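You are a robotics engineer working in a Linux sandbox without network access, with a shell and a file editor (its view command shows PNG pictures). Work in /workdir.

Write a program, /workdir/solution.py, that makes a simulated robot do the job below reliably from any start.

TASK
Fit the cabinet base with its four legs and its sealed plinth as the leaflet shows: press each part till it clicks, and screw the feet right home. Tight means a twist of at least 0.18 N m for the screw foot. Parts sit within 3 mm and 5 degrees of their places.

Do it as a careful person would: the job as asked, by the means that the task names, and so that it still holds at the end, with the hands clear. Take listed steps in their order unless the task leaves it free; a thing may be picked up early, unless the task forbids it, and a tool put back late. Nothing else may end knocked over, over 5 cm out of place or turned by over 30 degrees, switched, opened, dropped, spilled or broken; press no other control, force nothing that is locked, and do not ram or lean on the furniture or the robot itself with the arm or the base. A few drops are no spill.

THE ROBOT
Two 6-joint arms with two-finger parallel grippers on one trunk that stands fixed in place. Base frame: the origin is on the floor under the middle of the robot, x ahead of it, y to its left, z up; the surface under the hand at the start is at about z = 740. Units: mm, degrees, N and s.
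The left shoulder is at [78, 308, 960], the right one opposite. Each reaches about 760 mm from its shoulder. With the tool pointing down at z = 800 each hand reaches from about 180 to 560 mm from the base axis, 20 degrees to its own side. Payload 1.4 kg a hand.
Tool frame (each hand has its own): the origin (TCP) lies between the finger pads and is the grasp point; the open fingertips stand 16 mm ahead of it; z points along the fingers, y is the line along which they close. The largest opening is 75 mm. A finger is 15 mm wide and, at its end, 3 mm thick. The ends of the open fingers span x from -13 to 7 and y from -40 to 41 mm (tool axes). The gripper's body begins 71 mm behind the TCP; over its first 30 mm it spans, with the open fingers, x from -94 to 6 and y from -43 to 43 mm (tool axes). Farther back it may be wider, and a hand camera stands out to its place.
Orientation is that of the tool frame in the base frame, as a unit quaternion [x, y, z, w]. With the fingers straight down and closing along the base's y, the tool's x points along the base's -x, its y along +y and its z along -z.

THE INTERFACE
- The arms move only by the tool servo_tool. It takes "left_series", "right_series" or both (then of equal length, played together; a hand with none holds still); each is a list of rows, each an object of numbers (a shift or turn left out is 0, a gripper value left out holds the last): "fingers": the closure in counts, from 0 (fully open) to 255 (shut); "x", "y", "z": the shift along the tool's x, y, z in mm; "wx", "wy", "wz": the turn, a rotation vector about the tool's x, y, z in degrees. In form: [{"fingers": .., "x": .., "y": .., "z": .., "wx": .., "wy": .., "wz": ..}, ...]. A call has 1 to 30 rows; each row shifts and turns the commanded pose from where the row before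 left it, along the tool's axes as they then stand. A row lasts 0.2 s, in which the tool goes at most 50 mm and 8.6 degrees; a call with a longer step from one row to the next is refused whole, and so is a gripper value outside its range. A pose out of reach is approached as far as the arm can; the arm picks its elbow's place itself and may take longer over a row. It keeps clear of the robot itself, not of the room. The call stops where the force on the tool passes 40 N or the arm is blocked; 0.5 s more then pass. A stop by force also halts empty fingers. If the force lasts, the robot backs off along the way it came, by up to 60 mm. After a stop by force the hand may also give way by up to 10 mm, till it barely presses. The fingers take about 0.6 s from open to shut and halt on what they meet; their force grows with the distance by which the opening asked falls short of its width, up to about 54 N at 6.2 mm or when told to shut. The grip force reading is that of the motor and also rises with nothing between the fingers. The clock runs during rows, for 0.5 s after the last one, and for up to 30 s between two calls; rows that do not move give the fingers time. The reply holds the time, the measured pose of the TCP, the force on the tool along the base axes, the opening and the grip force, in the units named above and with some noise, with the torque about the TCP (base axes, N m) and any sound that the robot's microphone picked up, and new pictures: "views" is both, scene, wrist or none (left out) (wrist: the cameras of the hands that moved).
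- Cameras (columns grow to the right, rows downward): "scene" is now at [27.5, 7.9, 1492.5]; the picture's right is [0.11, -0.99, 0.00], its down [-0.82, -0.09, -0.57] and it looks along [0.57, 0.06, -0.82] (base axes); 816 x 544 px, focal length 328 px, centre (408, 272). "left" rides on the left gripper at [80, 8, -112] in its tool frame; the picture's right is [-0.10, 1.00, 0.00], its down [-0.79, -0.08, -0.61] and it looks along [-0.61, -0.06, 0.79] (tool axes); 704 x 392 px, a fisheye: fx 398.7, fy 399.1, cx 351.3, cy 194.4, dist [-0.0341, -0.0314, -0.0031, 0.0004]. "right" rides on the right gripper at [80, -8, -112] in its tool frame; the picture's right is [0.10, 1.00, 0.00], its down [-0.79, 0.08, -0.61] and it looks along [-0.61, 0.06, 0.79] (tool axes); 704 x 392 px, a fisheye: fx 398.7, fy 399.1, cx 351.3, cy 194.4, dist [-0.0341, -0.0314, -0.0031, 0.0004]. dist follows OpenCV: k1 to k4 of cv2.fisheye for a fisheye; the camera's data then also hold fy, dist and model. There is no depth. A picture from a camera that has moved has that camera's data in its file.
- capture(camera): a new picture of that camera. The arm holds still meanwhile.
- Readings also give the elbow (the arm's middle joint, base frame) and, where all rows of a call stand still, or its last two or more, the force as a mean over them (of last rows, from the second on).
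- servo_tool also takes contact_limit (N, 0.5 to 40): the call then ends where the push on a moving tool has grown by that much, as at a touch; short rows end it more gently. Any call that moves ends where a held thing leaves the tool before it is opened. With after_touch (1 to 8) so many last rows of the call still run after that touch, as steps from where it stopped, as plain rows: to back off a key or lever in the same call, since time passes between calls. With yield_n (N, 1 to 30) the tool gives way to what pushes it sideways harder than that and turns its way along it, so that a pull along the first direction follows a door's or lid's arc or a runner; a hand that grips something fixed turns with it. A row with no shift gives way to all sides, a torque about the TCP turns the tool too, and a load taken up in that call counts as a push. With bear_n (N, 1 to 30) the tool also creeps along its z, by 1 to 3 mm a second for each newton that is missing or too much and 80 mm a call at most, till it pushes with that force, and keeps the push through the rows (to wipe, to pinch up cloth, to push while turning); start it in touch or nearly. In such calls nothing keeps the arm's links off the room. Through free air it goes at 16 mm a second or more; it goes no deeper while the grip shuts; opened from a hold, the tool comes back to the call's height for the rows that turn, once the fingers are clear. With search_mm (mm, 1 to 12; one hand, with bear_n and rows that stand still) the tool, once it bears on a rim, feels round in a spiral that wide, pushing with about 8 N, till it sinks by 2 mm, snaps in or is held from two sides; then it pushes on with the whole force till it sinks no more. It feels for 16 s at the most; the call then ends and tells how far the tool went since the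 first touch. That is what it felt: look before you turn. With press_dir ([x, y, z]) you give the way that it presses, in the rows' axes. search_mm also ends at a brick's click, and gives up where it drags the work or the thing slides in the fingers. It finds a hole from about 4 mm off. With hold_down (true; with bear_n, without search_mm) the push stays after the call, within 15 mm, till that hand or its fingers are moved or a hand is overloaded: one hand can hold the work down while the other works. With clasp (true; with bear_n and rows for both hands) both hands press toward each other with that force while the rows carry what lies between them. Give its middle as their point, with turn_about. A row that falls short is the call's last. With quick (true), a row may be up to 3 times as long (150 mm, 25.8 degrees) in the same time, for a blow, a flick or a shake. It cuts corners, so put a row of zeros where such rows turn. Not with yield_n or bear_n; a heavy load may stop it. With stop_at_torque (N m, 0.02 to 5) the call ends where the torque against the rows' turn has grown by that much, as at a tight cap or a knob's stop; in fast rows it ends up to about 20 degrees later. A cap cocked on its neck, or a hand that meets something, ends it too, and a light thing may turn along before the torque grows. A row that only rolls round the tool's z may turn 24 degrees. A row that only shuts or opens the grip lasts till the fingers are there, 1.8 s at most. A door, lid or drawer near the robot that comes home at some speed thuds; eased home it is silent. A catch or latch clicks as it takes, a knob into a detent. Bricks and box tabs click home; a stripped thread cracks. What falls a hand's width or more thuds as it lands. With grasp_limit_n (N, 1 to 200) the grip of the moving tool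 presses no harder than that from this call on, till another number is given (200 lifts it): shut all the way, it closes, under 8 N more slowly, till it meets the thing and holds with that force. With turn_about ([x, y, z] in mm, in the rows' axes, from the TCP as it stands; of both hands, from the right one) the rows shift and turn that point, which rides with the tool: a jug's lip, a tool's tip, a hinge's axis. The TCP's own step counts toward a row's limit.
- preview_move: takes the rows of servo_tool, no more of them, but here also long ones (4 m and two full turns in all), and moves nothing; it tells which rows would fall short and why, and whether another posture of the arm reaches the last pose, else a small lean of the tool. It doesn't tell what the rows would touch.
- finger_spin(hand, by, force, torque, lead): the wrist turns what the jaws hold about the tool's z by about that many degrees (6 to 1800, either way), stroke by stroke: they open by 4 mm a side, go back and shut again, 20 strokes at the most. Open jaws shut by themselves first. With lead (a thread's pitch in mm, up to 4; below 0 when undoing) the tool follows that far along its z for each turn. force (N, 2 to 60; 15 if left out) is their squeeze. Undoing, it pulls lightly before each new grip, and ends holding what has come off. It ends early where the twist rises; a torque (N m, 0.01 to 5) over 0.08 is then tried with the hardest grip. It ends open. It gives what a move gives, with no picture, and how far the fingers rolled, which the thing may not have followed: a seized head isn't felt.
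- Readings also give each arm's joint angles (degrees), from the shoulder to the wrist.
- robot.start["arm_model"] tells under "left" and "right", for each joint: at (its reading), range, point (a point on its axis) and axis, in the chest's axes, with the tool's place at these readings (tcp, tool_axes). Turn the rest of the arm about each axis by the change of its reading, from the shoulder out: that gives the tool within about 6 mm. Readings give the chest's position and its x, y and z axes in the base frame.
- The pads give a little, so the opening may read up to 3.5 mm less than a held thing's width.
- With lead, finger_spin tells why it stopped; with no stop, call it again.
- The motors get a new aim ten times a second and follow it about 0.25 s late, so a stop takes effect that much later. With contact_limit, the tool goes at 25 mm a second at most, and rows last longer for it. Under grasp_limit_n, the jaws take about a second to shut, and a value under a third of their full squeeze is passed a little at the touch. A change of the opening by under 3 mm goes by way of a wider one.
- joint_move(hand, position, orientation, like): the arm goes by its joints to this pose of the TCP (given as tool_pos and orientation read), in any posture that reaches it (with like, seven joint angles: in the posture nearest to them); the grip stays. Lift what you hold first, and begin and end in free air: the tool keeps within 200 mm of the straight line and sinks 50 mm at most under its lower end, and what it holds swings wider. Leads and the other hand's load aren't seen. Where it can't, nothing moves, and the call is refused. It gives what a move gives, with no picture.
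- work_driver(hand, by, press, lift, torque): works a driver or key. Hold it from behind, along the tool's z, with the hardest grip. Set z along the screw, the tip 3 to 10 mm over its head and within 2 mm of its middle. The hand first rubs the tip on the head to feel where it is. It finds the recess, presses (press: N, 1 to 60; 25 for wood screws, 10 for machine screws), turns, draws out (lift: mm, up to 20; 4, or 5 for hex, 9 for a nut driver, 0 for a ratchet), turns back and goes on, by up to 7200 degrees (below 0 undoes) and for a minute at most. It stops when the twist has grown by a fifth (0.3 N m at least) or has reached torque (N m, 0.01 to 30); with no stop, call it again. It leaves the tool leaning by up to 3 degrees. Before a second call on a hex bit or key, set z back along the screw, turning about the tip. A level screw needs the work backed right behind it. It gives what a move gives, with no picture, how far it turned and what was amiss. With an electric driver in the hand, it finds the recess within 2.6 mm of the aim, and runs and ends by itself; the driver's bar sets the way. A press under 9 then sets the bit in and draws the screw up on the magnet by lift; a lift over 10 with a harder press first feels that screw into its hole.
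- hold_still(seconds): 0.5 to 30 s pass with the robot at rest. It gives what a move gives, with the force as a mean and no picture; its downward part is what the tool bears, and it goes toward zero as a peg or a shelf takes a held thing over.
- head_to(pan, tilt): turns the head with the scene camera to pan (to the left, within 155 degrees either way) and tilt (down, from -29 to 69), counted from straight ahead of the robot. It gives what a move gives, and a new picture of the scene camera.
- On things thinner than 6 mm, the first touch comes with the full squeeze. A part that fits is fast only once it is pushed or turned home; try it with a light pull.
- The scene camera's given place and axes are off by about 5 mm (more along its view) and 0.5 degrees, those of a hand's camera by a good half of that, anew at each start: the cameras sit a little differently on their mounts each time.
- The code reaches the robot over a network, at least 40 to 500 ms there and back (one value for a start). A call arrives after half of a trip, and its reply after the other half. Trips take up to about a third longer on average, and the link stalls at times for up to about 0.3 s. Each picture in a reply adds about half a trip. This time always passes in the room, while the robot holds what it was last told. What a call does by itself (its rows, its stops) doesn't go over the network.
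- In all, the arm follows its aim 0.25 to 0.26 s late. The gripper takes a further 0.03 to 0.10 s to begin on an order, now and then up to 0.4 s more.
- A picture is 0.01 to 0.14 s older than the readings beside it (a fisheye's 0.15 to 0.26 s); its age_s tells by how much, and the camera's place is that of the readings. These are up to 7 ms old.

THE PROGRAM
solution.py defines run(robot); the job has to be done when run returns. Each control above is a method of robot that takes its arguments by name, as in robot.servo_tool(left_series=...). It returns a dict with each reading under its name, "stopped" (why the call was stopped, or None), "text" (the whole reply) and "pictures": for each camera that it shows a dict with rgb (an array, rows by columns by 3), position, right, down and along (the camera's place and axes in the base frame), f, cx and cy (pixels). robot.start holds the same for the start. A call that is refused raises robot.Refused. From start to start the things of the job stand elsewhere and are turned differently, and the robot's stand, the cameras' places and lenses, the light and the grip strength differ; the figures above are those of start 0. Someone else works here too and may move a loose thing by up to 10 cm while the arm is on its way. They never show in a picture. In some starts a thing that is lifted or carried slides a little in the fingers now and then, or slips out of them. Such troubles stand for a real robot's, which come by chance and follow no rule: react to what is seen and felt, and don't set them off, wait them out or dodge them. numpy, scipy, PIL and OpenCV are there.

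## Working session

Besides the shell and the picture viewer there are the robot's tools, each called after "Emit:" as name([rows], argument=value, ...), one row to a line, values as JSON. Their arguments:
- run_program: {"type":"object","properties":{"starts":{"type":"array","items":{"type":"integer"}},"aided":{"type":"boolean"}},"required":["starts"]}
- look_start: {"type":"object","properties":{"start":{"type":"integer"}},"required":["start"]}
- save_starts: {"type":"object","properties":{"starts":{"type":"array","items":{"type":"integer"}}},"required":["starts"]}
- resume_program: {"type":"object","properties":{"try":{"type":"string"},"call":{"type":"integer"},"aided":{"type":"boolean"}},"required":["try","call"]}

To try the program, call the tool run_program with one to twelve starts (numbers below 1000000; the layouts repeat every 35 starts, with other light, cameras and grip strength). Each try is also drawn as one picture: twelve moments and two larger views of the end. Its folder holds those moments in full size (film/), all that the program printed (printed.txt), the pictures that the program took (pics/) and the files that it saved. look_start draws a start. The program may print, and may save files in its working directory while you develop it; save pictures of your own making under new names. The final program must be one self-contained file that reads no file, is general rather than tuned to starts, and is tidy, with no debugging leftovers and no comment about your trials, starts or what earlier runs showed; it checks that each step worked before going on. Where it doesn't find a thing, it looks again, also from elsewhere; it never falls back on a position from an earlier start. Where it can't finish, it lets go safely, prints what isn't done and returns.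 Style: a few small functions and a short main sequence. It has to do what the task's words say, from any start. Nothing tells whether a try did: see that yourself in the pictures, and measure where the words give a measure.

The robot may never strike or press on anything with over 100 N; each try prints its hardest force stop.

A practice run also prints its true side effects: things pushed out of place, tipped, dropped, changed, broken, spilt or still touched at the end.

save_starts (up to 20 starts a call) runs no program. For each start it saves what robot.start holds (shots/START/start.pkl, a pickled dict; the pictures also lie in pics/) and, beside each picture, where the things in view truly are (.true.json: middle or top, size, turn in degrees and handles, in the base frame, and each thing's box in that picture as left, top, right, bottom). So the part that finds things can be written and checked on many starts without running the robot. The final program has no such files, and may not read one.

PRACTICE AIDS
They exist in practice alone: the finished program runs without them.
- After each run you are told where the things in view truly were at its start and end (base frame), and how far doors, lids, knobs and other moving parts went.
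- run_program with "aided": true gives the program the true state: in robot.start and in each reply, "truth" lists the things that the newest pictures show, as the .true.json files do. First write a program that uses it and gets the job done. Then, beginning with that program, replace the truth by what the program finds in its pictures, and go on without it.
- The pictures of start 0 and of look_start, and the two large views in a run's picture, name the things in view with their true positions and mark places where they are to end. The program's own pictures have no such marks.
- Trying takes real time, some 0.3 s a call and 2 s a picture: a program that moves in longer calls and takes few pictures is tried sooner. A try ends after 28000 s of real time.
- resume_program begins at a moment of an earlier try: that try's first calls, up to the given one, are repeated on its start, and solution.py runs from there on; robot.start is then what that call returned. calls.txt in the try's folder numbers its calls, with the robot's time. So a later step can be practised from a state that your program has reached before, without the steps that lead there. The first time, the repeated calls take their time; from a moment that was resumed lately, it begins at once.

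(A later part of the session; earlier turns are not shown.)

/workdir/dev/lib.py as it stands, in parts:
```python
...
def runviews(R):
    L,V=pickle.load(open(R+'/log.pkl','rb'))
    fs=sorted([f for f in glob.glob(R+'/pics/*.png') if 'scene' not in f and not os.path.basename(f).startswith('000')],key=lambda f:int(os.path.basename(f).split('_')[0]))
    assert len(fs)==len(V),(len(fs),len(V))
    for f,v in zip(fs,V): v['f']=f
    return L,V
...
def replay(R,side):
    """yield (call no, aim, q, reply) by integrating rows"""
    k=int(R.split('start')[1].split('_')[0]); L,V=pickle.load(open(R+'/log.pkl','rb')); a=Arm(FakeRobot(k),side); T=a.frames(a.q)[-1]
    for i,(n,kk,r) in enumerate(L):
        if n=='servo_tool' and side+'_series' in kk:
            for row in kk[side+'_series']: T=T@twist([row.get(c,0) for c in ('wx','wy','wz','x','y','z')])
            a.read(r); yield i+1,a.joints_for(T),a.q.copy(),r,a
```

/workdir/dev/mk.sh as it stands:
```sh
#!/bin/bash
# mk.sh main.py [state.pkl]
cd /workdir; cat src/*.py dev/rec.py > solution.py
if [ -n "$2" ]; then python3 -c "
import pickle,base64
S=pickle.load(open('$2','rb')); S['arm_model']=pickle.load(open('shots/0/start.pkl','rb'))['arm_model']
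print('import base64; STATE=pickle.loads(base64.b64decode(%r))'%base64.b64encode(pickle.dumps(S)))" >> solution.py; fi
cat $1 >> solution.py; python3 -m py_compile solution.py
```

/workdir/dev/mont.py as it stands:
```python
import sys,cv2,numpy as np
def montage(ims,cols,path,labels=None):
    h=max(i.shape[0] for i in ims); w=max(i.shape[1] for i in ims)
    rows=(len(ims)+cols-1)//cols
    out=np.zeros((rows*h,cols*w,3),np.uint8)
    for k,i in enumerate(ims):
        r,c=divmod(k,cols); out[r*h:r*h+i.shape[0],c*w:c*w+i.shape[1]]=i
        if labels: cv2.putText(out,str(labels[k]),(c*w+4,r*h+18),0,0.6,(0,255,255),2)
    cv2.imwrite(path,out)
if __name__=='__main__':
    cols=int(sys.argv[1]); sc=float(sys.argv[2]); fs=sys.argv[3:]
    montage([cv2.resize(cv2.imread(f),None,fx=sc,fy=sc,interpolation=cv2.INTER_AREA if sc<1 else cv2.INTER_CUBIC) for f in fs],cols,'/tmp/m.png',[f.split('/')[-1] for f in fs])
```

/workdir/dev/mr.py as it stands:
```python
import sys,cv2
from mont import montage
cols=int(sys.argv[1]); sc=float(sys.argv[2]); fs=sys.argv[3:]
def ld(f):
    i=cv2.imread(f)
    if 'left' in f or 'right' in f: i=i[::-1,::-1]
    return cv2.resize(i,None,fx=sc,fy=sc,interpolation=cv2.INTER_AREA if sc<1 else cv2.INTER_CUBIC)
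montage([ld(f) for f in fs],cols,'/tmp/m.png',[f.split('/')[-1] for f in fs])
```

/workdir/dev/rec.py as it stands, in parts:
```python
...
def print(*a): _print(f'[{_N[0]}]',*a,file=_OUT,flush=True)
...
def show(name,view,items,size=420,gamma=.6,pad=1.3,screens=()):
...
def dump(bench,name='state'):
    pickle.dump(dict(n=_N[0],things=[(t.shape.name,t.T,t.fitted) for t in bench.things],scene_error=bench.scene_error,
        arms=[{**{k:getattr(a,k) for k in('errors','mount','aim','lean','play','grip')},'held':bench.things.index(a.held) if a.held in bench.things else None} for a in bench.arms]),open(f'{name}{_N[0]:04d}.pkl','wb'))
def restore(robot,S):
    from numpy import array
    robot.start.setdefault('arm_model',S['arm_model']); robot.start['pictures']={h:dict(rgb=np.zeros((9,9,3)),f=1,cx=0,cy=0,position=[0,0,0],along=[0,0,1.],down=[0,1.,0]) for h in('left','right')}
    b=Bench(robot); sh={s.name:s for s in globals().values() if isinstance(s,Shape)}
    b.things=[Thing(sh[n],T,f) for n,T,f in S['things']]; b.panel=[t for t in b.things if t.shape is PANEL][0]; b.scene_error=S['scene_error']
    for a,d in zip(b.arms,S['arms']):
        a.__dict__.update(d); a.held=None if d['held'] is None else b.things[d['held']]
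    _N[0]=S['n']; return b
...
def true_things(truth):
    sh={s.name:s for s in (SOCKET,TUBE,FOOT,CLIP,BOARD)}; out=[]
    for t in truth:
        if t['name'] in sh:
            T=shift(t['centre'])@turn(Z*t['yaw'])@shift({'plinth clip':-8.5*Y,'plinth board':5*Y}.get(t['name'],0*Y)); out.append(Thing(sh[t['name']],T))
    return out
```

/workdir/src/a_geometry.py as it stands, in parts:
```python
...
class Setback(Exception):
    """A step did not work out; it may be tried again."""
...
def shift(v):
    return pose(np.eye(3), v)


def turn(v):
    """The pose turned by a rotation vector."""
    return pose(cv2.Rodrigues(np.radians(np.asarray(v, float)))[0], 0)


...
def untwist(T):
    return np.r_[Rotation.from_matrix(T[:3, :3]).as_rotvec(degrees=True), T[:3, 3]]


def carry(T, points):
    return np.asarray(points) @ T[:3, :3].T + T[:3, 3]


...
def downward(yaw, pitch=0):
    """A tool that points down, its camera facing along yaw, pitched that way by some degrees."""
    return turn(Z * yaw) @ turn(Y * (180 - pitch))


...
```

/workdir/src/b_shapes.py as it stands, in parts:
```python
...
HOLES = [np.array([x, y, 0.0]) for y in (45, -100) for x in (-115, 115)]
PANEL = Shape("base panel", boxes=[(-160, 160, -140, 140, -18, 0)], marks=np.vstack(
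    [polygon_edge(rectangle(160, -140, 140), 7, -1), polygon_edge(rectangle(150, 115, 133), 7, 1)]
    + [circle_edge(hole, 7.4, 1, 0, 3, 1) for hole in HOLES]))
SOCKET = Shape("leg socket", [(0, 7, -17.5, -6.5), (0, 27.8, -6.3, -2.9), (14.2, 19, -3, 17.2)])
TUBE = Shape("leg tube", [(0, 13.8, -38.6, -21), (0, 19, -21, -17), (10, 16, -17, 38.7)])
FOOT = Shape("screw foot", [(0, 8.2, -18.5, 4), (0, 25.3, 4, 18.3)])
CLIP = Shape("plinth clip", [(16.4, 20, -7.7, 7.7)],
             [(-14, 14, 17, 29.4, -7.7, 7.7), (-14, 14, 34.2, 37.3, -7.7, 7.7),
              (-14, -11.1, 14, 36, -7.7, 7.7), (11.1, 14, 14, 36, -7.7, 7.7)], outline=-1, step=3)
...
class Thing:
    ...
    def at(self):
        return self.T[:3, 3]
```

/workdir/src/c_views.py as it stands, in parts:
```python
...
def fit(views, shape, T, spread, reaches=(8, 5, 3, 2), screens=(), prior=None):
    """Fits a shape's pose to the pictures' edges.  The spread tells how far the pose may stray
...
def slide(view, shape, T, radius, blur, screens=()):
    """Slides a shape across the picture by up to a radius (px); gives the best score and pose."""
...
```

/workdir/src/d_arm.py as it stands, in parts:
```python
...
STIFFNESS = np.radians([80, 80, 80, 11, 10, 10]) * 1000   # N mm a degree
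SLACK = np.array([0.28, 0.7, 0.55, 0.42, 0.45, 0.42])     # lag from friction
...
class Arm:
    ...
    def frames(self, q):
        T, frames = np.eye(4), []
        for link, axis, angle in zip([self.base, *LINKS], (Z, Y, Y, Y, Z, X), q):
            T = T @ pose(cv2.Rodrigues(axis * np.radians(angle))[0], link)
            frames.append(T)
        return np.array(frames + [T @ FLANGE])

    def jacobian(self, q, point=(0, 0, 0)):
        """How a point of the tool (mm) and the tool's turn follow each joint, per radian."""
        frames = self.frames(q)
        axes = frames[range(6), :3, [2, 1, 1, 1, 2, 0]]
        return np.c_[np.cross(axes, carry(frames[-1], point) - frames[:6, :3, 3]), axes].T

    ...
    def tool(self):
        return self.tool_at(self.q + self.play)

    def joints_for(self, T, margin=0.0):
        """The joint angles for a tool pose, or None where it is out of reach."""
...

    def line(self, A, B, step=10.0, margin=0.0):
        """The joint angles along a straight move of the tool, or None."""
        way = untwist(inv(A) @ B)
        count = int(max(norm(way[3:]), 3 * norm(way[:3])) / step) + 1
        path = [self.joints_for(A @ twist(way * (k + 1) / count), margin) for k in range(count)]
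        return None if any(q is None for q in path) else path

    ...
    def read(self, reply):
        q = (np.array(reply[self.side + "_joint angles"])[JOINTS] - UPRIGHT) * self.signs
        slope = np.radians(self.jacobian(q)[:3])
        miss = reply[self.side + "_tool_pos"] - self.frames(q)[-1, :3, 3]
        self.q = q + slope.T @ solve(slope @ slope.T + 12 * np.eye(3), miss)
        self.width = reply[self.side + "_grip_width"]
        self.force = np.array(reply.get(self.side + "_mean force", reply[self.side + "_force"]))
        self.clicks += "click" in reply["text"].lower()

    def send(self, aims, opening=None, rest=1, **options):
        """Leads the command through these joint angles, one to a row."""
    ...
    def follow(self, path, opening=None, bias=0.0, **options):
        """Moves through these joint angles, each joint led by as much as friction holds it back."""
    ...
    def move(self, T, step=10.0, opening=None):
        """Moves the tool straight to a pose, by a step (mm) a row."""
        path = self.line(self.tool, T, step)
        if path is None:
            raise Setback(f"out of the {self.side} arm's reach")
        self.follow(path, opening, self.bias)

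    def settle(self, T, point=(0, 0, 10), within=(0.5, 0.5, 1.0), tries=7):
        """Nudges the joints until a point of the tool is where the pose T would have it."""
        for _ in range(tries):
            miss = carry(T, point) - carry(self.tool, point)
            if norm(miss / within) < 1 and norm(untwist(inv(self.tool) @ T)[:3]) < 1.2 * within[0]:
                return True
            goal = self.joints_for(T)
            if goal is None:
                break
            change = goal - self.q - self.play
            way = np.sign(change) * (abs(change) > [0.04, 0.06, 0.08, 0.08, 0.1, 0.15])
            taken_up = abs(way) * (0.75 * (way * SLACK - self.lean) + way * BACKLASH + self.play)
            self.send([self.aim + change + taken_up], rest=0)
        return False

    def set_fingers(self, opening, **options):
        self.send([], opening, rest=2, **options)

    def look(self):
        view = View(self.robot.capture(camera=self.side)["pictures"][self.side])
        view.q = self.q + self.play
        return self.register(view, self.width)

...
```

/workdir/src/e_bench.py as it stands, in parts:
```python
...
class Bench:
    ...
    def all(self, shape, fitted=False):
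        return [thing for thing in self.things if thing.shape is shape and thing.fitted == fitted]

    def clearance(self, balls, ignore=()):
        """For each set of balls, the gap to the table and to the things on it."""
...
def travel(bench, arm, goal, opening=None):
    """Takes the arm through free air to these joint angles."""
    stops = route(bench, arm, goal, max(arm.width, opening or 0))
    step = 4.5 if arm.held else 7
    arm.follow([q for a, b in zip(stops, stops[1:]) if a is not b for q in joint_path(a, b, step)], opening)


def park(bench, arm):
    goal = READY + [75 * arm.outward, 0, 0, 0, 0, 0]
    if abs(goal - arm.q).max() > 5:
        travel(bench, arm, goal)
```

```bash
cd /workdir; cat > src/h_grasp.py <<'E'
# ---------------------------------------------------------------- picking things up

PINCH = np.array([0, 0, 9.0])    # the point of the tool that is laid on the gripped thing
ROUND = {SOCKET: (8.5, 38), TUBE: (24, 32), FOOT: (11.5, 51)}   # height and width of the grip


def grips(shape, pitch):
    """The ways to grip a shape at a pitch: the tool's pose in the shape's frame, and the width."""
    if shape in ROUND:
        spots = [(ROUND[shape][0] * Z, yaw, ROUND[shape][1]) for yaw in range(0, 360, 15)]
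    elif shape is CLIP:
        spots = [(2.5 * Z, yaw + side, 40) for yaw in range(-30, 31, 15) for side in (0, 180)]
    return [(shift(at) @ downward(yaw, pitch) @ shift(-PINCH), width) for at, yaw, width in spots]


def awkwardness(bench, arm, T, opening, ignore, rise):
    """A cost for working at a tool pose, coming from some way above it (infinite: impossible)."""
    postures = [arm.joints_for(shift(up * Z) @ T, 4) for up in (0, rise / 2, rise)]
    if any(q is None for q in postures):
        return np.inf
    balls = np.array([arm.balls(q, opening) for q in postures])
    tips = norm(balls[0, :, :3] - T[:3, 3], axis=1) < 55
    gap = min(bench.clearance(balls[:, tips], ignore).min() + 4, bench.clearance(balls[:, ~tips], ignore).min())
    room = np.min([np.array(postures) - arm.limits[0], arm.limits[1] - postures])
    stretch = max(0, -30 - min(q[2] for q in postures))
    return np.inf if gap < 4 else 100 / min(gap, 15) + 100 / room + stretch + abs(postures[0][4:]).sum() / 15


E
cat > dev/x.py <<'E'
def tr(shape,near):
    th=[t for t in true_things(TRUTH['t']) if t.shape is shape]; 
    tp=[t for t in TRUTH['t'] if 'panel' in t['name']]
    return [(t['centre'],t['yaw'],t['tilt']) for t in TRUTH['t'] if t['name']==shape.name and norm(np.array(t['centre'])-near)<40],[(t['centre'],t['yaw']) for t in tp]
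def shake(a,T,bias=0,amp=2.6,n=10):
    q=a.joints_for(T)
    a.send([q+bias+SLACK*amp*(1-k/n)*(-1)**k*[1,1,-1,1,1,1] for k in range(n+1)],rest=0); a.lean=np.zeros(6); a.play=np.zeros(6)
def best(b,a,t,T,pitches,rise,ignore):
    c=[(awkwardness(b,a,T@G,min(75,w+22),ignore,rise)+abs(p)/2,i,G,w,p) for p in pitches for i,(G,w) in enumerate(grips(t.shape,p))]
    return min(c,key=lambda c:c[0])
def xpick(b,a,t,p,G=None):
    c,_,G0,w,p=best(b,a,t,t.T,[p],55,[t]); print('pick',t.shape.name,t.at,c)
    G=G0 if G is None else G
    travel(b,a,a.joints_for(shift(50*Z)@t.T@G),75); v=a.look()
    F=fit([v],t.shape,slide(v,t.shape,t.T,30,1.5)[1],(2,2,3 if t.shape is CLIP else .01,9,9,2),prior=t.T); print(F.support,F.T[:3,3]-t.at); t.T=F.T
    a.move(t.T@G,8,min(75,w+22)); print('at',untwist(inv(t.T@G)@a.tool)); a.settle(t.T@G,within=(1,1,1),tries=3); print('at',untwist(inv(t.T@G)@a.tool))
    a.set_fingers(0); a.send([],rest=2); print('width',a.width); a.held,a.grip=t,inv(a.tool)@t.T
    a.move(shift(45*Z)@a.tool,8); inhand(a); return p
def inhand(a):
    v=a.look(); t=a.held; v.T=inv(v.tool)@v.T
    F=fit([v],t.shape,a.grip,(5,5,3 if t.shape is CLIP else .01,3,3,3),(12,8,5,3,2,2)); show('h',v,[(t.shape,F.T)]); print('inhand',F.support,untwist(inv(a.grip)@F.T),F.T[:3,3],F.T[:3,2]); a.grip=F.T
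def state(a,goal,tag=''):
    P=inv(goal)@a.tool@a.grip; print(tag,'tip',carry(P,a.held.shape.bottom*Z)-a.held.shape.bottom*Z,'lean',P[:2,2]*57.3,'F',a.force,'lead',a.aim-a.q)
def load(a,q,F):
    return a.jacobian(q,carry(a.grip,a.held.shape.bottom*Z))[:3].T@F/STIFFNESS
def aimgoal(b,a,goal,rise,ignore=()):
    c=[(awkwardness(b,a,goal@turn(Z*y)@inv(a.grip),a.width+15,ignore,rise),y) for y in range(0,360,10)]
    print('place',min(c)); return goal@turn(Z*min(c)[1])
E
cat > dev/m2.py <<'E'
@harness
def run(robot):
    b=restore(robot,STATE); a=b.arms[1]
    t=min(b.all(SOCKET),key=lambda t:norm(t.at[:2]-[251,-340]))
    xpick(b,a,t,0)
    goal=aimgoal(b,a,b.panel.T@shift(HOLES[1]+6.3*Z),30)
    travel(b,a,a.joints_for(shift(30*Z)@goal@inv(a.grip))); v=a.look()
    F=fit([v],PANEL,b.panel.T,(.3,.3,.5,3,3,1),screens=[Thing(SOCKET,a.tool@a.grip)]); show('t',v,[(PANEL,F.T)],700); print(F.support,untwist(inv(b.panel.T)@F.T))
    goal=F.T@inv(b.panel.T)@goal; dump(b)
    for h in (20,15,13):
        T=shift(h*Z)@goal@inv(a.grip); a.move(T,3); state(a,goal,h)
    a.settle(T); state(a,goal,'settled'); v=a.look(); show('t',v,[(PANEL,F.T),(SOCKET,a.tool@a.grip)]); print(tr(SOCKET,goal[:3,3]))
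    bias=a.bias
    for h in (11,9,7,5,3,0):
        a.follow([a.joints_for(shift(h*Z)@goal@inv(a.grip))],bias=bias); state(a,goal,h)
    v=a.look(); show('t',v,[(PANEL,F.T),(SOCKET,a.tool@a.grip)]); print(tr(SOCKET,goal[:3,3]))
    for f in (3,6,10,15,20,25):
        h=(inv(goal)@a.tool@a.grip)[2,3]; q=a.joints_for(shift(h*Z)@goal@inv(a.grip))
        a.send([q+load(a,q,-f*Z)]*2); state(a,goal,f)
    v=a.look(); show('t',v,[(PANEL,F.T),(SOCKET,a.tool@a.grip)]); print(tr(SOCKET,goal[:3,3]))
    a.send(list(np.linspace(a.aim,a.q,4))); state(a,goal,'relaxed'); inhand(a)
E
sed -i 's#dev/rec.py >#dev/rec.py dev/x.py >#' dev/mk.sh; dev/mk.sh dev/m2.py runs/008_start15/state0049.pkl; sed -n 47,51p runs/008_start15/calls.txt
```

```text
47 100.6 s capture
48 107.0 s servo_tool
49 111.4 s servo_tool
50 117.2 s servo_tool
51 117.3 s capture
```

Emit:
resume_program(try="008_start15", call=49, aided=true)

```text
start 15: the program ran to its end; ended at 157 s after 39 calls; force stops 0; side effects: pl socket1 is still touched; picture: runs/009_start15/film.png
truly, at the start (base frame, mm): cabinet base panel middle [373.0, -37.0, 749.0], turned -91.0 degrees; plinth clip middle [462.0, 184.0, 773.0], turned 80.0 degrees; plinth clip middle [464.0, -290.0, 773.0], turned -110.0 degrees; plinth board middle [398.0, -465.0, 792.0], turned -179.0 degrees; leg socket middle [442.0, 346.0, 757.0], turned 179.0 degrees; leg tube middle [275.0, 180.0, 786.0], turned -90.0 degrees; screw foot middle [701.0, 257.0, 759.0], turned -157.0 degrees; leg socket middle [251.0, -340.0, 771.0], turned -98.0 degrees; leg tube middle [264.0, -256.0, 786.0], turned -98.0 degrees; screw foot middle [562.0, -286.0, 760.0], turned -161.0 degrees; leg socket middle [586.0, 29.0, 757.0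], turned -18.0 degrees; leg tube middle [284.0, 348.0, 779.0], turned -92.0 degrees; screw foot middle [515.0, 265.0, 762.0], turned -90.0 degrees; leg socket middle [375.0, -548.0, 757.0], turned -13.0 degrees; leg tube middle [704.0, -289.0, 779.0], turned 74.0 degrees; screw foot middle [489.0, -375.0, 762.0], turned -98.0 degrees
truly, at the end (base frame, mm): cabinet base panel middle [373.0, -37.0, 749.0], turned -91.0 degrees; plinth clip middle [462.0, 184.0, 773.0], turned 80.0 degrees; plinth clip middle [464.0, -290.0, 773.0], turned -110.0 degrees; plinth board middle [398.0, -465.0, 792.0], turned -179.0 degrees; leg socket middle [442.0, 346.0, 757.0], turned 179.0 degrees; leg tube middle [275.0, 180.0, 786.0], turned -90.0 degrees; screw foot middle [701.0, 257.0, 759.0], turned -157.0 degrees; leg socket middle [417.0, -153.0, 765.0], turned -71.0 degrees; leg tube middle [264.0, -256.0, 786.0], turned -98.0 degrees; screw foot middle [562.0, -286.0, 760.0], turned -161.0 degrees; leg socket middle [586.0, 29.0, 757.0], turned -18.0 degrees; leg tube middle [284.0, 348.0, 779.0], turned -92.0 degrees; screw foot middle [515.0, 265.0, 762.0], turned -90.0 degrees; leg socket middle [375.0, -548.0, 757.0], turned -13.0 degrees; leg tube middle [704.0, -289.0, 779.0], turned 74.0 degrees; screw foot middle [489.0, -375.0, 762.0], turned -98.0 degrees
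```

```bash
cd /workdir; R=$(ls -d runs/* | tail -1); echo $R; cat $R/log.txt; python3 dev/mr.py 3 1 $R/d*.jpg
```

```text
runs/009_start15
[49] pick leg socket [ 243.38 -343.96  771.  ] 10.227318856630289
[51] 0.587067767881856 [-2.59  1.31  0.92]
[52] at [-0.22  0.03 -0.   -0.96 -1.44 -1.4 ]
[55] at [ 0.08  0.18 -0.34  0.61  0.39 -0.02]
[57] width 37.0
[59] inhand 0.5599667981500959 [-1.35 -0.24  0.    0.5   0.71 -0.81] [ 0.18 -0.17 18.39] [-0.02 -0.   -1.  ]
[59] place (np.float64(10.838367341425007), 20)
[61] 0.8867880277180918 [-0.05  0.12 -0.01  0.01  0.33  0.62]
[62] 20 tip [-1.17 -1.48 18.94] lean [0.04 0.16] F [ 0.6 -0.4  0.5] lead [ 0.27  0.73  0.23 -0.29 -0.16 -0.22]
[63] 15 tip [-0.12 -0.92 12.56] lean [-0.04 -0.06] F [0.3 0.4 1.4] lead [-0.2   0.7  -0.34  0.38 -0.42 -0.26]
[64] 13 tip [-0.69  1.81 15.54] lean [-0.05  0.09] F [-2.4 -0.3  0. ] lead [-0.32  0.53 -0.48  0.35 -0.24  0.18]
[71] settled tip [ 0.93 -0.11 12.12] lean [-0.25 -0.09] F [ 2.6  1.1 -0.8] lead [ 0.28 -0.65  0.04  0.15 -0.23  0.21]
[72] ([([417.0, -153.0, 778.0], -71.0, 0)], [([373.0, -37.0, 749.0], -91.0)])
[73] 11 tip [-1.35 -1.41 11.74] lean [0.05 0.08] F [-1.6 -2.2  0.3] lead [ 0.1   0.71 -0.76  0.1   0.61  0.21]
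[74] 9 tip [-0.82  3.05 11.47] lean [ 0.09 -0.55] F [-2.7 -2.  -0.1] lead [-0.31  0.69 -0.73  0.16  0.29  0.01]
[75] 7 tip [-0.68  2.38  9.53] lean [ 0.09 -0.35] F [0.6 0.6 2.3] lead [-0.34  0.63  0.45 -0.06 -0.08 -0.45]
[76] 5 tip [-1.09  2.44  9.3 ] lean [ 0.2  -0.38] F [0.1 0.1 2.6] lead [-0.3   0.85  0.54 -0.34 -0.41  0.04]
[77] 3 tip [-0.91  2.37  9.23] lean [ 0.19 -0.36] F [0.5 0.7 5.3] lead [-0.3   1.06  0.65 -0.68 -0.41 -0.5 ]
[78] 0 tip [-0.72  2.09  9.06] lean [ 0.18 -0.31] F [0.6 0.2 5.7] lead [-0.27  1.39  0.8  -1.22 -0.4  -0.35]
[79] ([([419.0, -151.0, 775.0], -71.0, 1)], [([373.0, -37.0, 749.0], -91.0)])
[80] 3 tip [-2.11  2.34  9.53] lean [ 0.07 -0.44] F [2.34 1.16 4.14] lead [-0.1   0.77  0.58 -0.11 -0.26 -0.11]
[81] 6 tip [-1.46  2.13  8.84] lean [ 0.11 -0.45] F [1.97 1.12 7.  ] lead [ 0.01  1.49  0.83 -0.22 -0.57 -0.07]
[82]    >> ['heard: snap'] None
[82] 10 tip [-1.39 -0.95 -1.21] lean [-0.14  0.07] F [0.86 1.01 6.82] lead [-0.14  1.55  0.63  0.55 -0.7  -0.24]
[83] 15 tip [-0.84 -0.35 -3.48] lean [-0.13 -0.01] F [ 1.27  0.98 13.82] lead [-0.03  3.72  1.83 -1.37 -1.15 -0.31]
[84] 20 tip [-1.27 -0.44 -4.26] lean [-0.22  0.02] F [ 2.14  1.33 19.61] lead [-0.15  5.2   2.62 -2.27 -1.5  -0.4 ]
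[85] 25 tip [ 0.24 -0.96 -5.35] lean [-0.24  0.16] F [ 0.86  1.22 22.91] lead [ 0.07  6.45  3.31 -2.97 -1.94 -0.48]
[86] ([([417.0, -153.0, 765.0], -71.0, 0)], [([373.0, -37.0, 749.0], -91.0)])
[87] relaxed tip [-0.98  0.17 -1.61] lean [-0.24 -0.14] F [ 0.5 -0.2  2. ] lead [-0.17  0.61  0.13 -0.38 -0.09 -0.1 ]
[88] inhand 0.5199812210465512 [ 0.02 -0.06  0.   -0.02  0.29 -0.3 ] [-0.1  -0.16 18.7 ] [-0.02  0.   -1.  ]
[88] real 62.054468870162964 cpu 0.5737694899999999 pics 7
```

View /tmp/m.png

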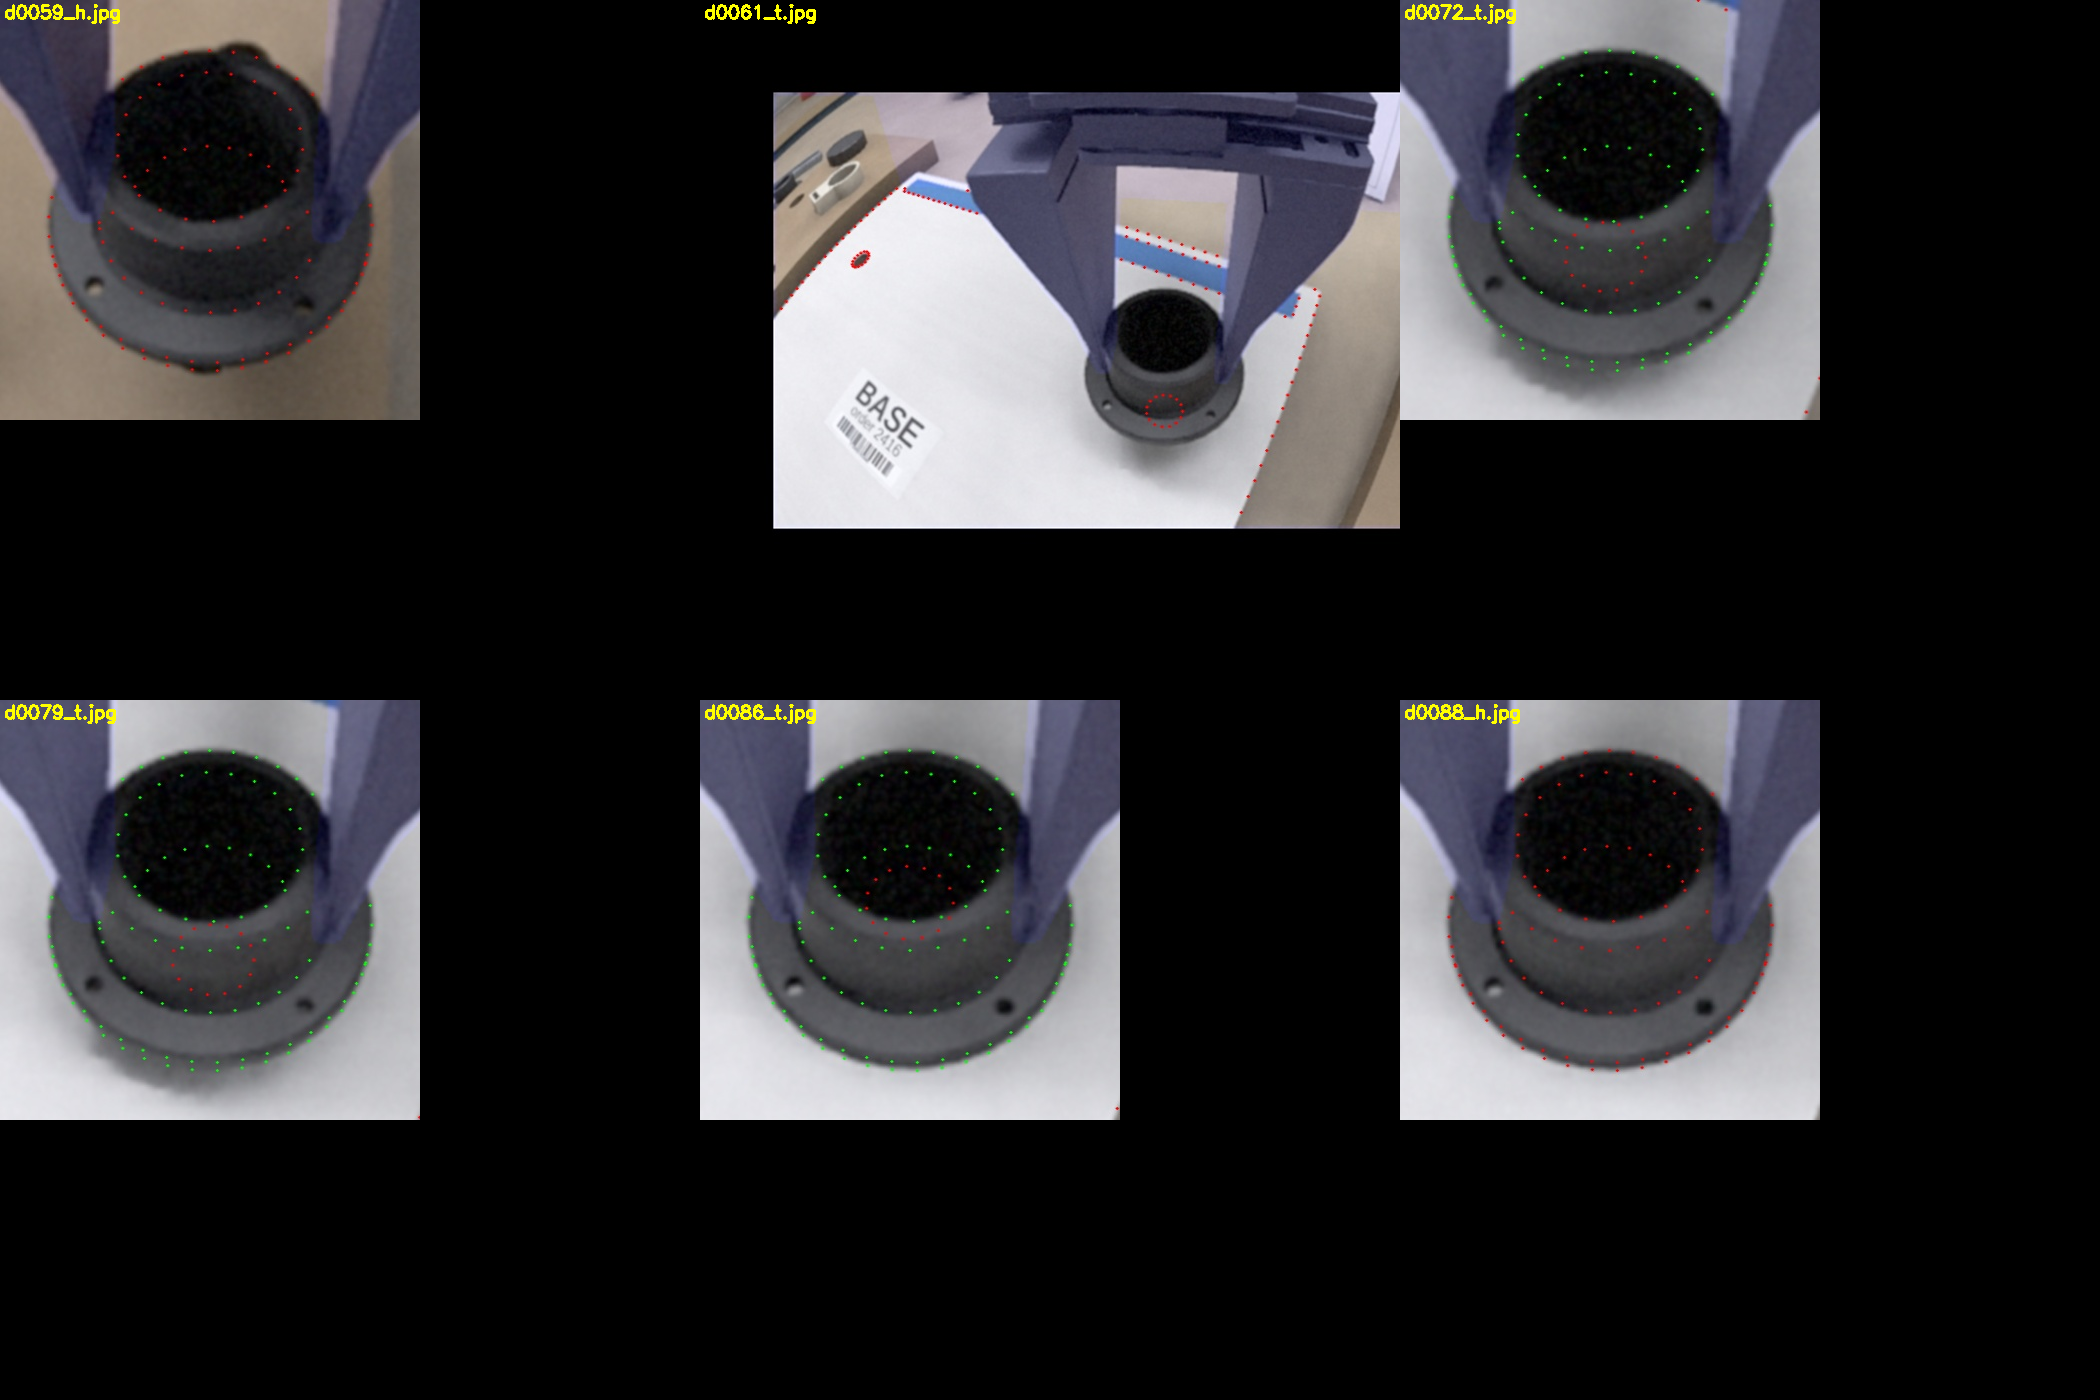

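```bash
cd /workdir; cat > dev/t16.py <<'E'
from lib import *
for R in ('runs/008_start6','runs/008_start15'):
  L,V=pickle.load(open(R+'/log.pkl','rb'))
  for h in ('left','right'):
    E=[];Tr=[]
    for n,aim,q,r,a in replay(R,h):
        if n>49:
            e=carry(a.frames(q)[-1],[0,0,25])-carry(a.frames(aim)[-1],[0,0,25]); e=carry(turn(-Z*q[0]),e)
            E.append((len(L[n-1][1][h+'_series']),e))
    i=[k for k in range(len(E)) if E[k][0]==25 and E[k-1][0]==8]
    D=np.array([[E[k+j][1] for j in (2,4,6,8)] for k in i]); print(R,h); print(np.c_[D.reshape(len(D),-1),[E[k-3][1] for k in i]].round(1)); print(np.sqrt(D.var(1,ddof=1).mean(0)))
E
python3 dev/t16.py
```

```text
runs/008_start6 left
[[ -3.6   0.   -8.1  -1.   -1.2  -3.5  -2.2  -1.3  -6.5  -2.7  -1.2  -6.   -1.6   1.3  -1.4]
 [ -4.6  -1.6  -8.6  -3.8  -1.5  -9.4  -4.3  -1.1  -5.3  -3.8  -0.7  -5.9  -6.6  -3.  -14.3]
 [ -0.1  -1.1  -1.4  -1.   -0.7  -1.5  -0.6  -1.3  -1.2   0.2  -1.3  -1.3   2.9   0.8  -2.6]
 [ -0.4  -1.2  -4.6  -0.9  -1.4  -3.1  -2.1  -1.9  -4.7  -1.9  -1.5  -3.   -4.4  -2.9   0.7]
 [ -4.5  -1.9  -7.7  -4.   -1.6  -9.   -5.2  -1.2 -10.2  -4.   -0.9  -7.7  -6.5  -0.6  -5.3]
 [ -1.9  -0.2  -2.7  -1.2  -1.3  -2.4  -0.9  -1.5  -1.9  -0.6  -1.5  -3.2   1.9  -1.1  -4.3]
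 [ -3.1  -0.9  -3.1  -2.9  -1.8  -3.4  -2.7  -1.1  -2.6  -3.2  -1.3  -3.   -0.1  -3.1   0.9]]
[0.65 0.45 1.22]
runs/008_start6 right
[[ -2.5   1.   -6.6  -3.8   1.1  -7.1  -2.6   1.3  -5.4  -1.7   1.   -5.6  -6.2  -0.4  -2.9]
 [ -1.1   1.1  -2.8  -1.6   1.5  -3.   -1.9   1.7  -2.9  -1.6   1.8  -2.4  -1.7   2.2  -3.1]
 [ -0.5   1.5  -2.6  -0.3   2.   -2.7  -1.4   2.3  -3.1  -0.5   1.5  -2.7  -4.7   0.8  -2.1]
 [ -1.7   2.1  -6.3  -2.1   2.6  -4.7  -2.6   2.2  -5.4  -0.6   2.9  -3.8  -4.    5.   -1.6]
 [ -0.5   2.1  -4.3  -2.4   2.   -4.2  -0.8   2.2  -4.1  -1.2   1.9  -3.8  -1.2   2.   -5.9]
 [ -1.4   1.6  -4.7   0.    1.9  -3.8  -0.7   2.1  -3.9  -0.8   1.7  -4.5  -4.4  -0.4  -1.9]
 [ -4.2   1.7 -12.9  -3.7   1.6 -11.8  -4.4   2.1 -13.   -3.5   2.6 -13.3  -5.7   5.   -7.1]]
[0.65 0.31 0.61]
runs/008_start15 left
[[ -3.2  -0.6  -8.   -4.1   0.5  -7.3  -3.6   0.5  -6.8  -5.7   0.   -8.9  -3.2   4.2  -3.2]
 [ -2.7   0.4  -6.6  -5.4   0.8  -8.   -2.4   1.4  -5.6  -3.4   1.1  -6.3  -4.5  -1.4 -13.1]
 [ -1.9   0.5  -3.9  -1.6  -0.4  -4.1  -3.   -0.7  -3.6  -3.4  -0.1  -4.1  -0.7   0.4  -3.3]
 [ -6.9   0.8 -19.7  -6.5   1.4 -18.8  -7.9  -0.9 -18.   -7.4   0.7 -18.5  -8.2  -1.6  -8.9]
 [ -6.8   0.1 -14.2  -5.4   0.1 -12.   -7.3  -0.  -19.1  -5.    0.4 -14.2  -1.    2.6  -8.2]
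 [ -2.    0.5  -2.8  -1.9   1.5  -1.6  -2.9   0.7  -3.1  -2.2   1.2  -2.2   2.   -2.   -4.9]
 [ -4.2   0.1  -9.   -4.5   0.5  -9.3  -3.1   0.7  -6.   -4.4   0.2  -8.3  -2.8   2.   -3.4]]
[0.91 0.53 1.41]
runs/008_start15 right
[[ -5.   -0.6  -7.6  -3.3   0.4  -7.1  -2.7  -0.1  -6.5  -3.7   0.7  -6.4  -6.4  -3.7  -1.7]
 [ -1.3   0.5  -2.1  -1.    0.4  -0.6  -1.2   0.3  -1.8  -0.7   0.1  -2.9  -2.7   2.9  -3.6]
 [ -0.8  -0.4  -3.5  -1.8  -0.5  -3.5  -1.3  -0.2  -3.5  -1.2   0.3  -3.   -4.3  -1.7  -3.5]
 [ -4.1  -1.4 -10.   -5.5  -1.1 -11.8  -4.7  -1.4  -9.4  -3.   -0.8  -7.8  -2.1   2.7  -4. ]
 [ -1.2  -1.2  -5.3  -2.4  -0.8  -7.4  -4.5  -0.4  -8.8  -3.9   0.1  -7.    1.2  -0.2   1.9]
 [ -2.9  -1.1 -20.2  -2.3  -0.3 -18.6  -3.9  -0.8 -22.6  -4.1  -1.  -17.1  -5.4  -2.8  -8. ]
 [ -2.8   1.2  -8.   -1.4   0.4  -6.4  -1.8  -0.6  -6.2  -2.8   0.6  -6.5  -2.5   1.8 -12.1]]
[0.91 0.48 1.33]
```

```bash
cd /workdir; python3 - <<'E'
s=open('src/d_arm.py').read()
a=s.index("    def settle"); b=s.index("    def set_fingers")
s=s[:a]+'''    def settle(self, T, point=(0, 0, 10), within=0.7, tries=6):
        """Nudges the joints until a point of the tool is where the pose T would have it.  The
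        wrist makes up for what the large joints, which stick more, have left."""
        goal = self.reach(T)
        leads = self.aim - self.q - 0.6 * self.lean + 0.6 * np.outer([-1, 1], SLACK)
        for _ in range(tries):
            miss, change = carry(T, point) - carry(self.tool, point), goal - self.q - self.play
            if norm(miss[:2]) < within and abs(miss[2]) < within + 0.6 and abs(change).max() < 1.2:
                return
            slope = np.radians(self.jacobian(self.q, point)[:3]) * [0.15, 0.25, 0.3, 1, 1, 0.3]
            change *= abs(change) > 0.5
            left = miss - np.radians(self.jacobian(self.q, point)[:3]) @ change
            change += slope.T @ solve(slope @ slope.T + np.diag([0.3, 0.3, 2]), left) * [0.15, 0.25, 0.3, 1, 1, 0.3]
            moved, ways = abs(change) > 0.07, (np.int32(change > 0), range(6))
            self.send([np.where(moved, self.q + change + leads[ways], self.aim)], rest=0)
            leads[ways] = np.where(moved, self.aim - self.q, leads[ways])

'''+s[b:]
s=s.replace('''    def line(self''','''    def reach(self, T):
        q = self.joints_for(T)
        if q is None:
            raise Setback(f"out of the {self.side} arm's reach")
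        return q

    def line(self''')
s=s.replace('''self.clicks += "click" in reply["text"].lower()''','''self.clicks += any(sound in reply["text"] for sound in ("snap", "click"))''')
open('src/d_arm.py','w').write(s)
E
cat >> dev/x.py <<'E'
def xhover(b,a,goal,rise,depth,free=True):
    t=a.held
    if free: goal=aimgoal(b,a,goal,rise,[x for x in b.things if x.fitted])
    travel(b,a,a.joints_for(shift(rise*Z)@goal@inv(a.grip))); v=a.look()
    F=fit([v],PANEL,b.panel.T,(.3,.3,.5,3,3,1),screens=[Thing(t.shape,a.tool@a.grip)]); show('t',v,[(PANEL,F.T)]+[(x.shape,F.T@inv(b.panel.T)@x.T) for x in b.things if x.fitted and norm(x.at[:2]-goal[:2,3])<20]+[(t.shape,a.tool@a.grip)]); print(F.support,untwist(inv(b.panel.T)@F.T))
    goal=F.T@inv(b.panel.T)@goal
    T=shift((depth+2.5)*Z)@goal@inv(a.grip); a.move(T,4); state(a,goal,'hover'); a.settle(T,carry(a.grip,t.shape.bottom*Z)); state(a,goal,'settled'); return goal
def xpress(b,a,goal,forces,step=2):
    n=a.clicks
    for f in forces:
        h=(inv(goal)@a.tool@a.grip)[2,3]; q=a.joints_for(shift(max(h-step,0)*Z)@goal@inv(a.grip))
        a.send([q+load(a,q,-f*Z)]*2); state(a,goal,f)
        if a.clicks>n: break
    a.look(); print(tr(a.held.shape,goal[:3,3]))
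def xrelease(b,a,goal,up=50):
    t=a.held; a.send(list(np.linspace(a.aim,a.q,3))); a.lean*=0; state(a,goal,'relaxed'); a.set_fingers(a.width+18); a.held=None; t.T=goal; t.fitted=True
    a.move(shift(up*Z)@a.tool); v=a.look(); show('r',v,[(t.shape,goal)]); print(tr(t.shape,goal[:3,3])); a.send([]); dump(b)
def near(b,shape,x,y): return min(b.all(shape),key=lambda t:norm(t.at[:2]-[x,y]))
E
cat > dev/m2.py <<'E'
@harness
def run(robot):
    b=restore(robot,STATE)
    for a,hole,S,Tu,C in ((b.arms[1],1,(251,-340),(264,-256),(464,-290)),(b.arms[0],0,(442,346),(275,180),(462,184))):
        H=b.panel.T@shift(HOLES[hole])
        xpick(b,a,near(b,SOCKET,*S),0); g=xhover(b,a,H@shift(6.3*Z),30,11); xpress(b,a,g,(2,4,6,8,10,13,16,20,25)); xrelease(b,a,g)
        xpick(b,a,near(b,TUBE,*Tu),0); g=xhover(b,a,H@shift(45*Z),35,18); xpress(b,a,g,(2,2,4,6,8,10,13,16,20,25)); xrelease(b,a,g)
        t=near(b,CLIP,*C); g=H@shift(36*Z); ig=[x for x in b.things if x.fitted]
        c=[(awkwardness(b,a,t.T@G,62,[t],55)+awkwardness(b,a,g@G,55,ig,75)+p/2,i,p) for p in (0,15,30) for i,(G,w) in enumerate(grips(CLIP,p))]; _,i,p=min(c); print(min(c))
        xpick(b,a,t,p,grips(CLIP,p)[i][0]); g=xhover(b,a,g,70,56,False); xpress(b,a,g,(2,2,2,2,2,2,2,2,2,4,6,8,10,13,16,20),4); xrelease(b,a,g,70)
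        park(b,a)
    a=b.arms[1]; H=b.panel.T@shift(HOLES[1])
    xpick(b,a,near(b,FOOT,489,-375),0); g=xhover(b,a,H@shift(80*Z),40,22); xpress(b,a,g,(2,2,4,6)); a.send([]); dump(b); print(g.tolist())
E
dev/mk.sh dev/m2.py runs/008_start15/state0049.pkl
```

```text
(no output)
```

Emit:
resume_program(try="008_start15", call=49, aided=true)

```text
start 15: the program ran to its end; ended at 118 s after 3 calls; force stops 0; side effects: none; picture: runs/010_start15/film.png
truly, at the start (base frame, mm): cabinet base panel middle [373.0, -37.0, 749.0], turned -91.0 degrees; plinth clip middle [462.0, 184.0, 773.0], turned 80.0 degrees; plinth clip middle [464.0, -290.0, 773.0], turned -110.0 degrees; plinth board middle [398.0, -465.0, 792.0], turned -179.0 degrees; leg socket middle [442.0, 346.0, 757.0], turned 179.0 degrees; leg tube middle [275.0, 180.0, 786.0], turned -90.0 degrees; screw foot middle [701.0, 257.0, 759.0], turned -157.0 degrees; leg socket middle [251.0, -340.0, 771.0], turned -98.0 degrees; leg tube middle [264.0, -256.0, 786.0], turned -98.0 degrees; screw foot middle [562.0, -286.0, 760.0], turned -161.0 degrees; leg socket middle [586.0, 29.0, 757.0], turned -18.0 degrees; leg tube middle [284.0, 348.0, 779.0], turned -92.0 degrees; screw foot middle [515.0, 265.0, 762.0], turned -90.0 degrees; leg socket middle [375.0, -548.0, 757.0], turned -13.0 degrees; leg tube middle [704.0, -289.0, 779.0], turned 74.0 degrees; screw foot middle [489.0, -375.0, 762.0], turned -98.0 degrees
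truly, at the end (base frame, mm): cabinet base panel middle [373.0, -37.0, 749.0], turned -91.0 degrees; plinth clip middle [462.0, 184.0, 773.0], turned 80.0 degrees; plinth clip middle [464.0, -290.0, 773.0], turned -110.0 degrees; plinth board middle [398.0, -465.0, 792.0], turned -179.0 degrees; leg socket middle [442.0, 346.0, 757.0], turned 179.0 degrees; leg tube middle [275.0, 180.0, 786.0], turned -90.0 degrees; screw foot middle [701.0, 257.0, 759.0], turned -157.0 degrees; leg socket middle [251.0, -340.0, 771.0], turned -98.0 degrees; leg tube middle [264.0, -256.0, 786.0], turned -98.0 degrees; screw foot middle [562.0, -286.0, 760.0], turned -161.0 degrees; leg socket middle [586.0, 29.0, 757.0], turned -18.0 degrees; leg tube middle [284.0, 348.0, 779.0], turned -92.0 degrees; screw foot middle [515.0, 265.0, 762.0], turned -90.0 degrees; leg socket middle [375.0, -548.0, 757.0], turned -13.0 degrees; leg tube middle [704.0, -289.0, 779.0], turned 74.0 degrees; screw foot middle [489.0, -375.0, 762.0], turned -98.0 degrees
EXC ^^^^^^^^^^^^^^^^^^^^^^^^^^^^^^
  File "solution.py", line 559, in settle
    if norm(miss[:2]) < within and abs(miss[2]) < within + 0.6 and abs(change).max() < 1.2:
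       ^^^^^^^^^^^^^^^^^^^^^^^
ValueError: The truth value of an array with more than one element is ambiguous. Use a.any() or a.all()
```

```bash
cd /workdir; R=$(ls -d runs/* | tail -1); echo $R; cat $R/log.txt | sed 's/lead .*//'; python3 dev/mr.py 6 .7 $R/d*.jpg
```

```text
runs/010_start15
[49] pick leg socket [ 243.38 -343.96  771.  ] 10.227318856630289
[51] 0.5853039214293034 [-2.87  1.27  1.03]
[52] at [-0.07  0.05 -0.23  0.56 -1.46 -1.03]
[52] Traceback (most recent call last):
  File "solution.py", line 897, in run
    try: main(Rec(robot))
         ~~~~^^^^^^^^^^^^
  File "solution.py", line 960, in run
    xpick(b,a,near(b,SOCKET,*S),0); g=xhover(b,a,H@shift(6.3*Z),30,11); xpress(b,a,g,(2,4,6,8,10,13,16,20,25)); xrelease(b,a,g)
    ~~~~~^^^^^^^^^^^^^^^^^^^^^^^^^
  File "solution.py", line 923, in xpick
    a.move(t.T@G,8,min(75,w+22)); print('at',untwist(inv(t.T@G)@a.tool)); a.settle(t.T@G,within=(1,1,1),tries=3); print('at',untwist(inv(t.T@G)@a.tool))
                                                                          ~~~~~~~~^^^^^^^^^^^^^^^^^^^^^^^^^^^^^^
  File "solution.py", line 559, in settle
    if norm(miss[:2]) < within and abs(miss[2]) < within + 0.6 and abs(change).max() < 1.2:
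       ^^^^^^^^^^^^^^^^^^^^^^^
ValueError: The truth value of an array with more than one element is ambiguous. Use a.any() or a.all()

[52] real 6.007665157318115 cpu 0.13918387999999998 pics 1
[ WARN:0@0.011] global loadsave.cpp:275 findDecoder imread_('runs/010_start15/d*.jpg'): can't open/read file: check file path/integrity
Traceback (most recent call last):
  File "/workdir/dev/mr.py", line 8, in <module>
    montage([ld(f) for f in fs],cols,'/tmp/m.png',[f.split('/')[-1] for f in fs])
             ~~^^^
  File "/workdir/dev/mr.py", line 7, in ld
    return cv2.resize(i,None,fx=sc,fy=sc,interpolation=cv2.INTER_AREA if sc<1 else cv2.INTER_CUBIC)
           ~~~~~~~~~~^^^^^^^^^^^^^^^^^^^^^^^^^^^^^^^^^^^^^^^^^^^^^^^^^^^^^^^^^^^^^^^^^^^^^^^^^^^^^^
cv2.error: OpenCV(4.12.0) /io/opencv/modules/imgproc/src/resize.cpp:4208: error: (-215:Assertion failed) !ssize.empty() in function 'resize'
```

```bash
cd /workdir; sed -i 's/within=(1,1,1),tries=3/within=1.2,tries=3/' dev/x.py; dev/mk.sh dev/m2.py runs/008_start15/state0049.pkl
```

```text
(no output)
```

Emit:
resume_program(try="008_start15", call=49, aided=true)

```text
start 15: the program ran to its end; ended at 400 s after 202 calls; force stops 1, the hardest at 40 N; side effects: pl tube0 is still touched; pl foot3 is still touched; picture: runs/011_start15/film.png
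truly, at the start (base frame, mm): cabinet base panel middle [373.0, -37.0, 749.0], turned -91.0 degrees; plinth clip middle [462.0, 184.0, 773.0], turned 80.0 degrees; plinth clip middle [464.0, -290.0, 773.0], turned -110.0 degrees; plinth board middle [398.0, -465.0, 792.0], turned -179.0 degrees; leg socket middle [442.0, 346.0, 757.0], turned 179.0 degrees; leg tube middle [275.0, 180.0, 786.0], turned -90.0 degrees; screw foot middle [701.0, 257.0, 759.0], turned -157.0 degrees; leg socket middle [251.0, -340.0, 771.0], turned -98.0 degrees; leg tube middle [264.0, -256.0, 786.0], turned -98.0 degrees; screw foot middle [562.0, -286.0, 760.0], turned -161.0 degrees; leg socket middle [586.0, 29.0, 757.0], turned -18.0 degrees; leg tube middle [284.0, 348.0, 779.0], turned -92.0 degrees; screw foot middle [515.0, 265.0, 762.0], turned -90.0 degrees; leg socket middle [375.0, -548.0, 757.0], turned -13.0 degrees; leg tube middle [704.0, -289.0, 779.0], turned 74.0 degrees; screw foot middle [489.0, -375.0, 762.0], turned -98.0 degrees
truly, at the end (base frame, mm): cabinet base panel middle [395.0, 9.0, 749.0], turned -82.0 degrees; plinth clip middle [466.0, 211.0, 773.0], turned 77.0 degrees; plinth clip middle [535.0, -131.0, 766.0], turned -124.0 degrees; plinth board middle [398.0, -465.0, 792.0], turned -179.0 degrees; leg socket middle [424.0, 129.0, 765.0], turned 137.0 degrees; leg tube middle [136.0, 562.0, 916.0], turned 100.0 degrees; screw foot middle [701.0, 257.0, 759.0], turned -157.0 degrees; leg socket middle [455.0, -99.0, 765.0], turned -63.0 degrees; leg tube middle [455.0, -99.0, 803.0], turned -73.0 degrees; screw foot middle [562.0, -286.0, 760.0], turned -161.0 degrees; leg socket middle [586.0, 29.0, 757.0], turned -18.0 degrees; leg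 tube middle [284.0, 348.0, 779.0], turned -92.0 degrees; screw foot middle [508.0, 307.0, 762.0], turned -83.0 degrees; leg tube middle [704.0, -289.0, 779.0], turned 74.0 degrees; screw foot middle [416.0, -156.0, 841.0], turned -81.0 degrees; plinth seal middle [383.0, 481.0, 748.0], turned 152.0 degrees
```

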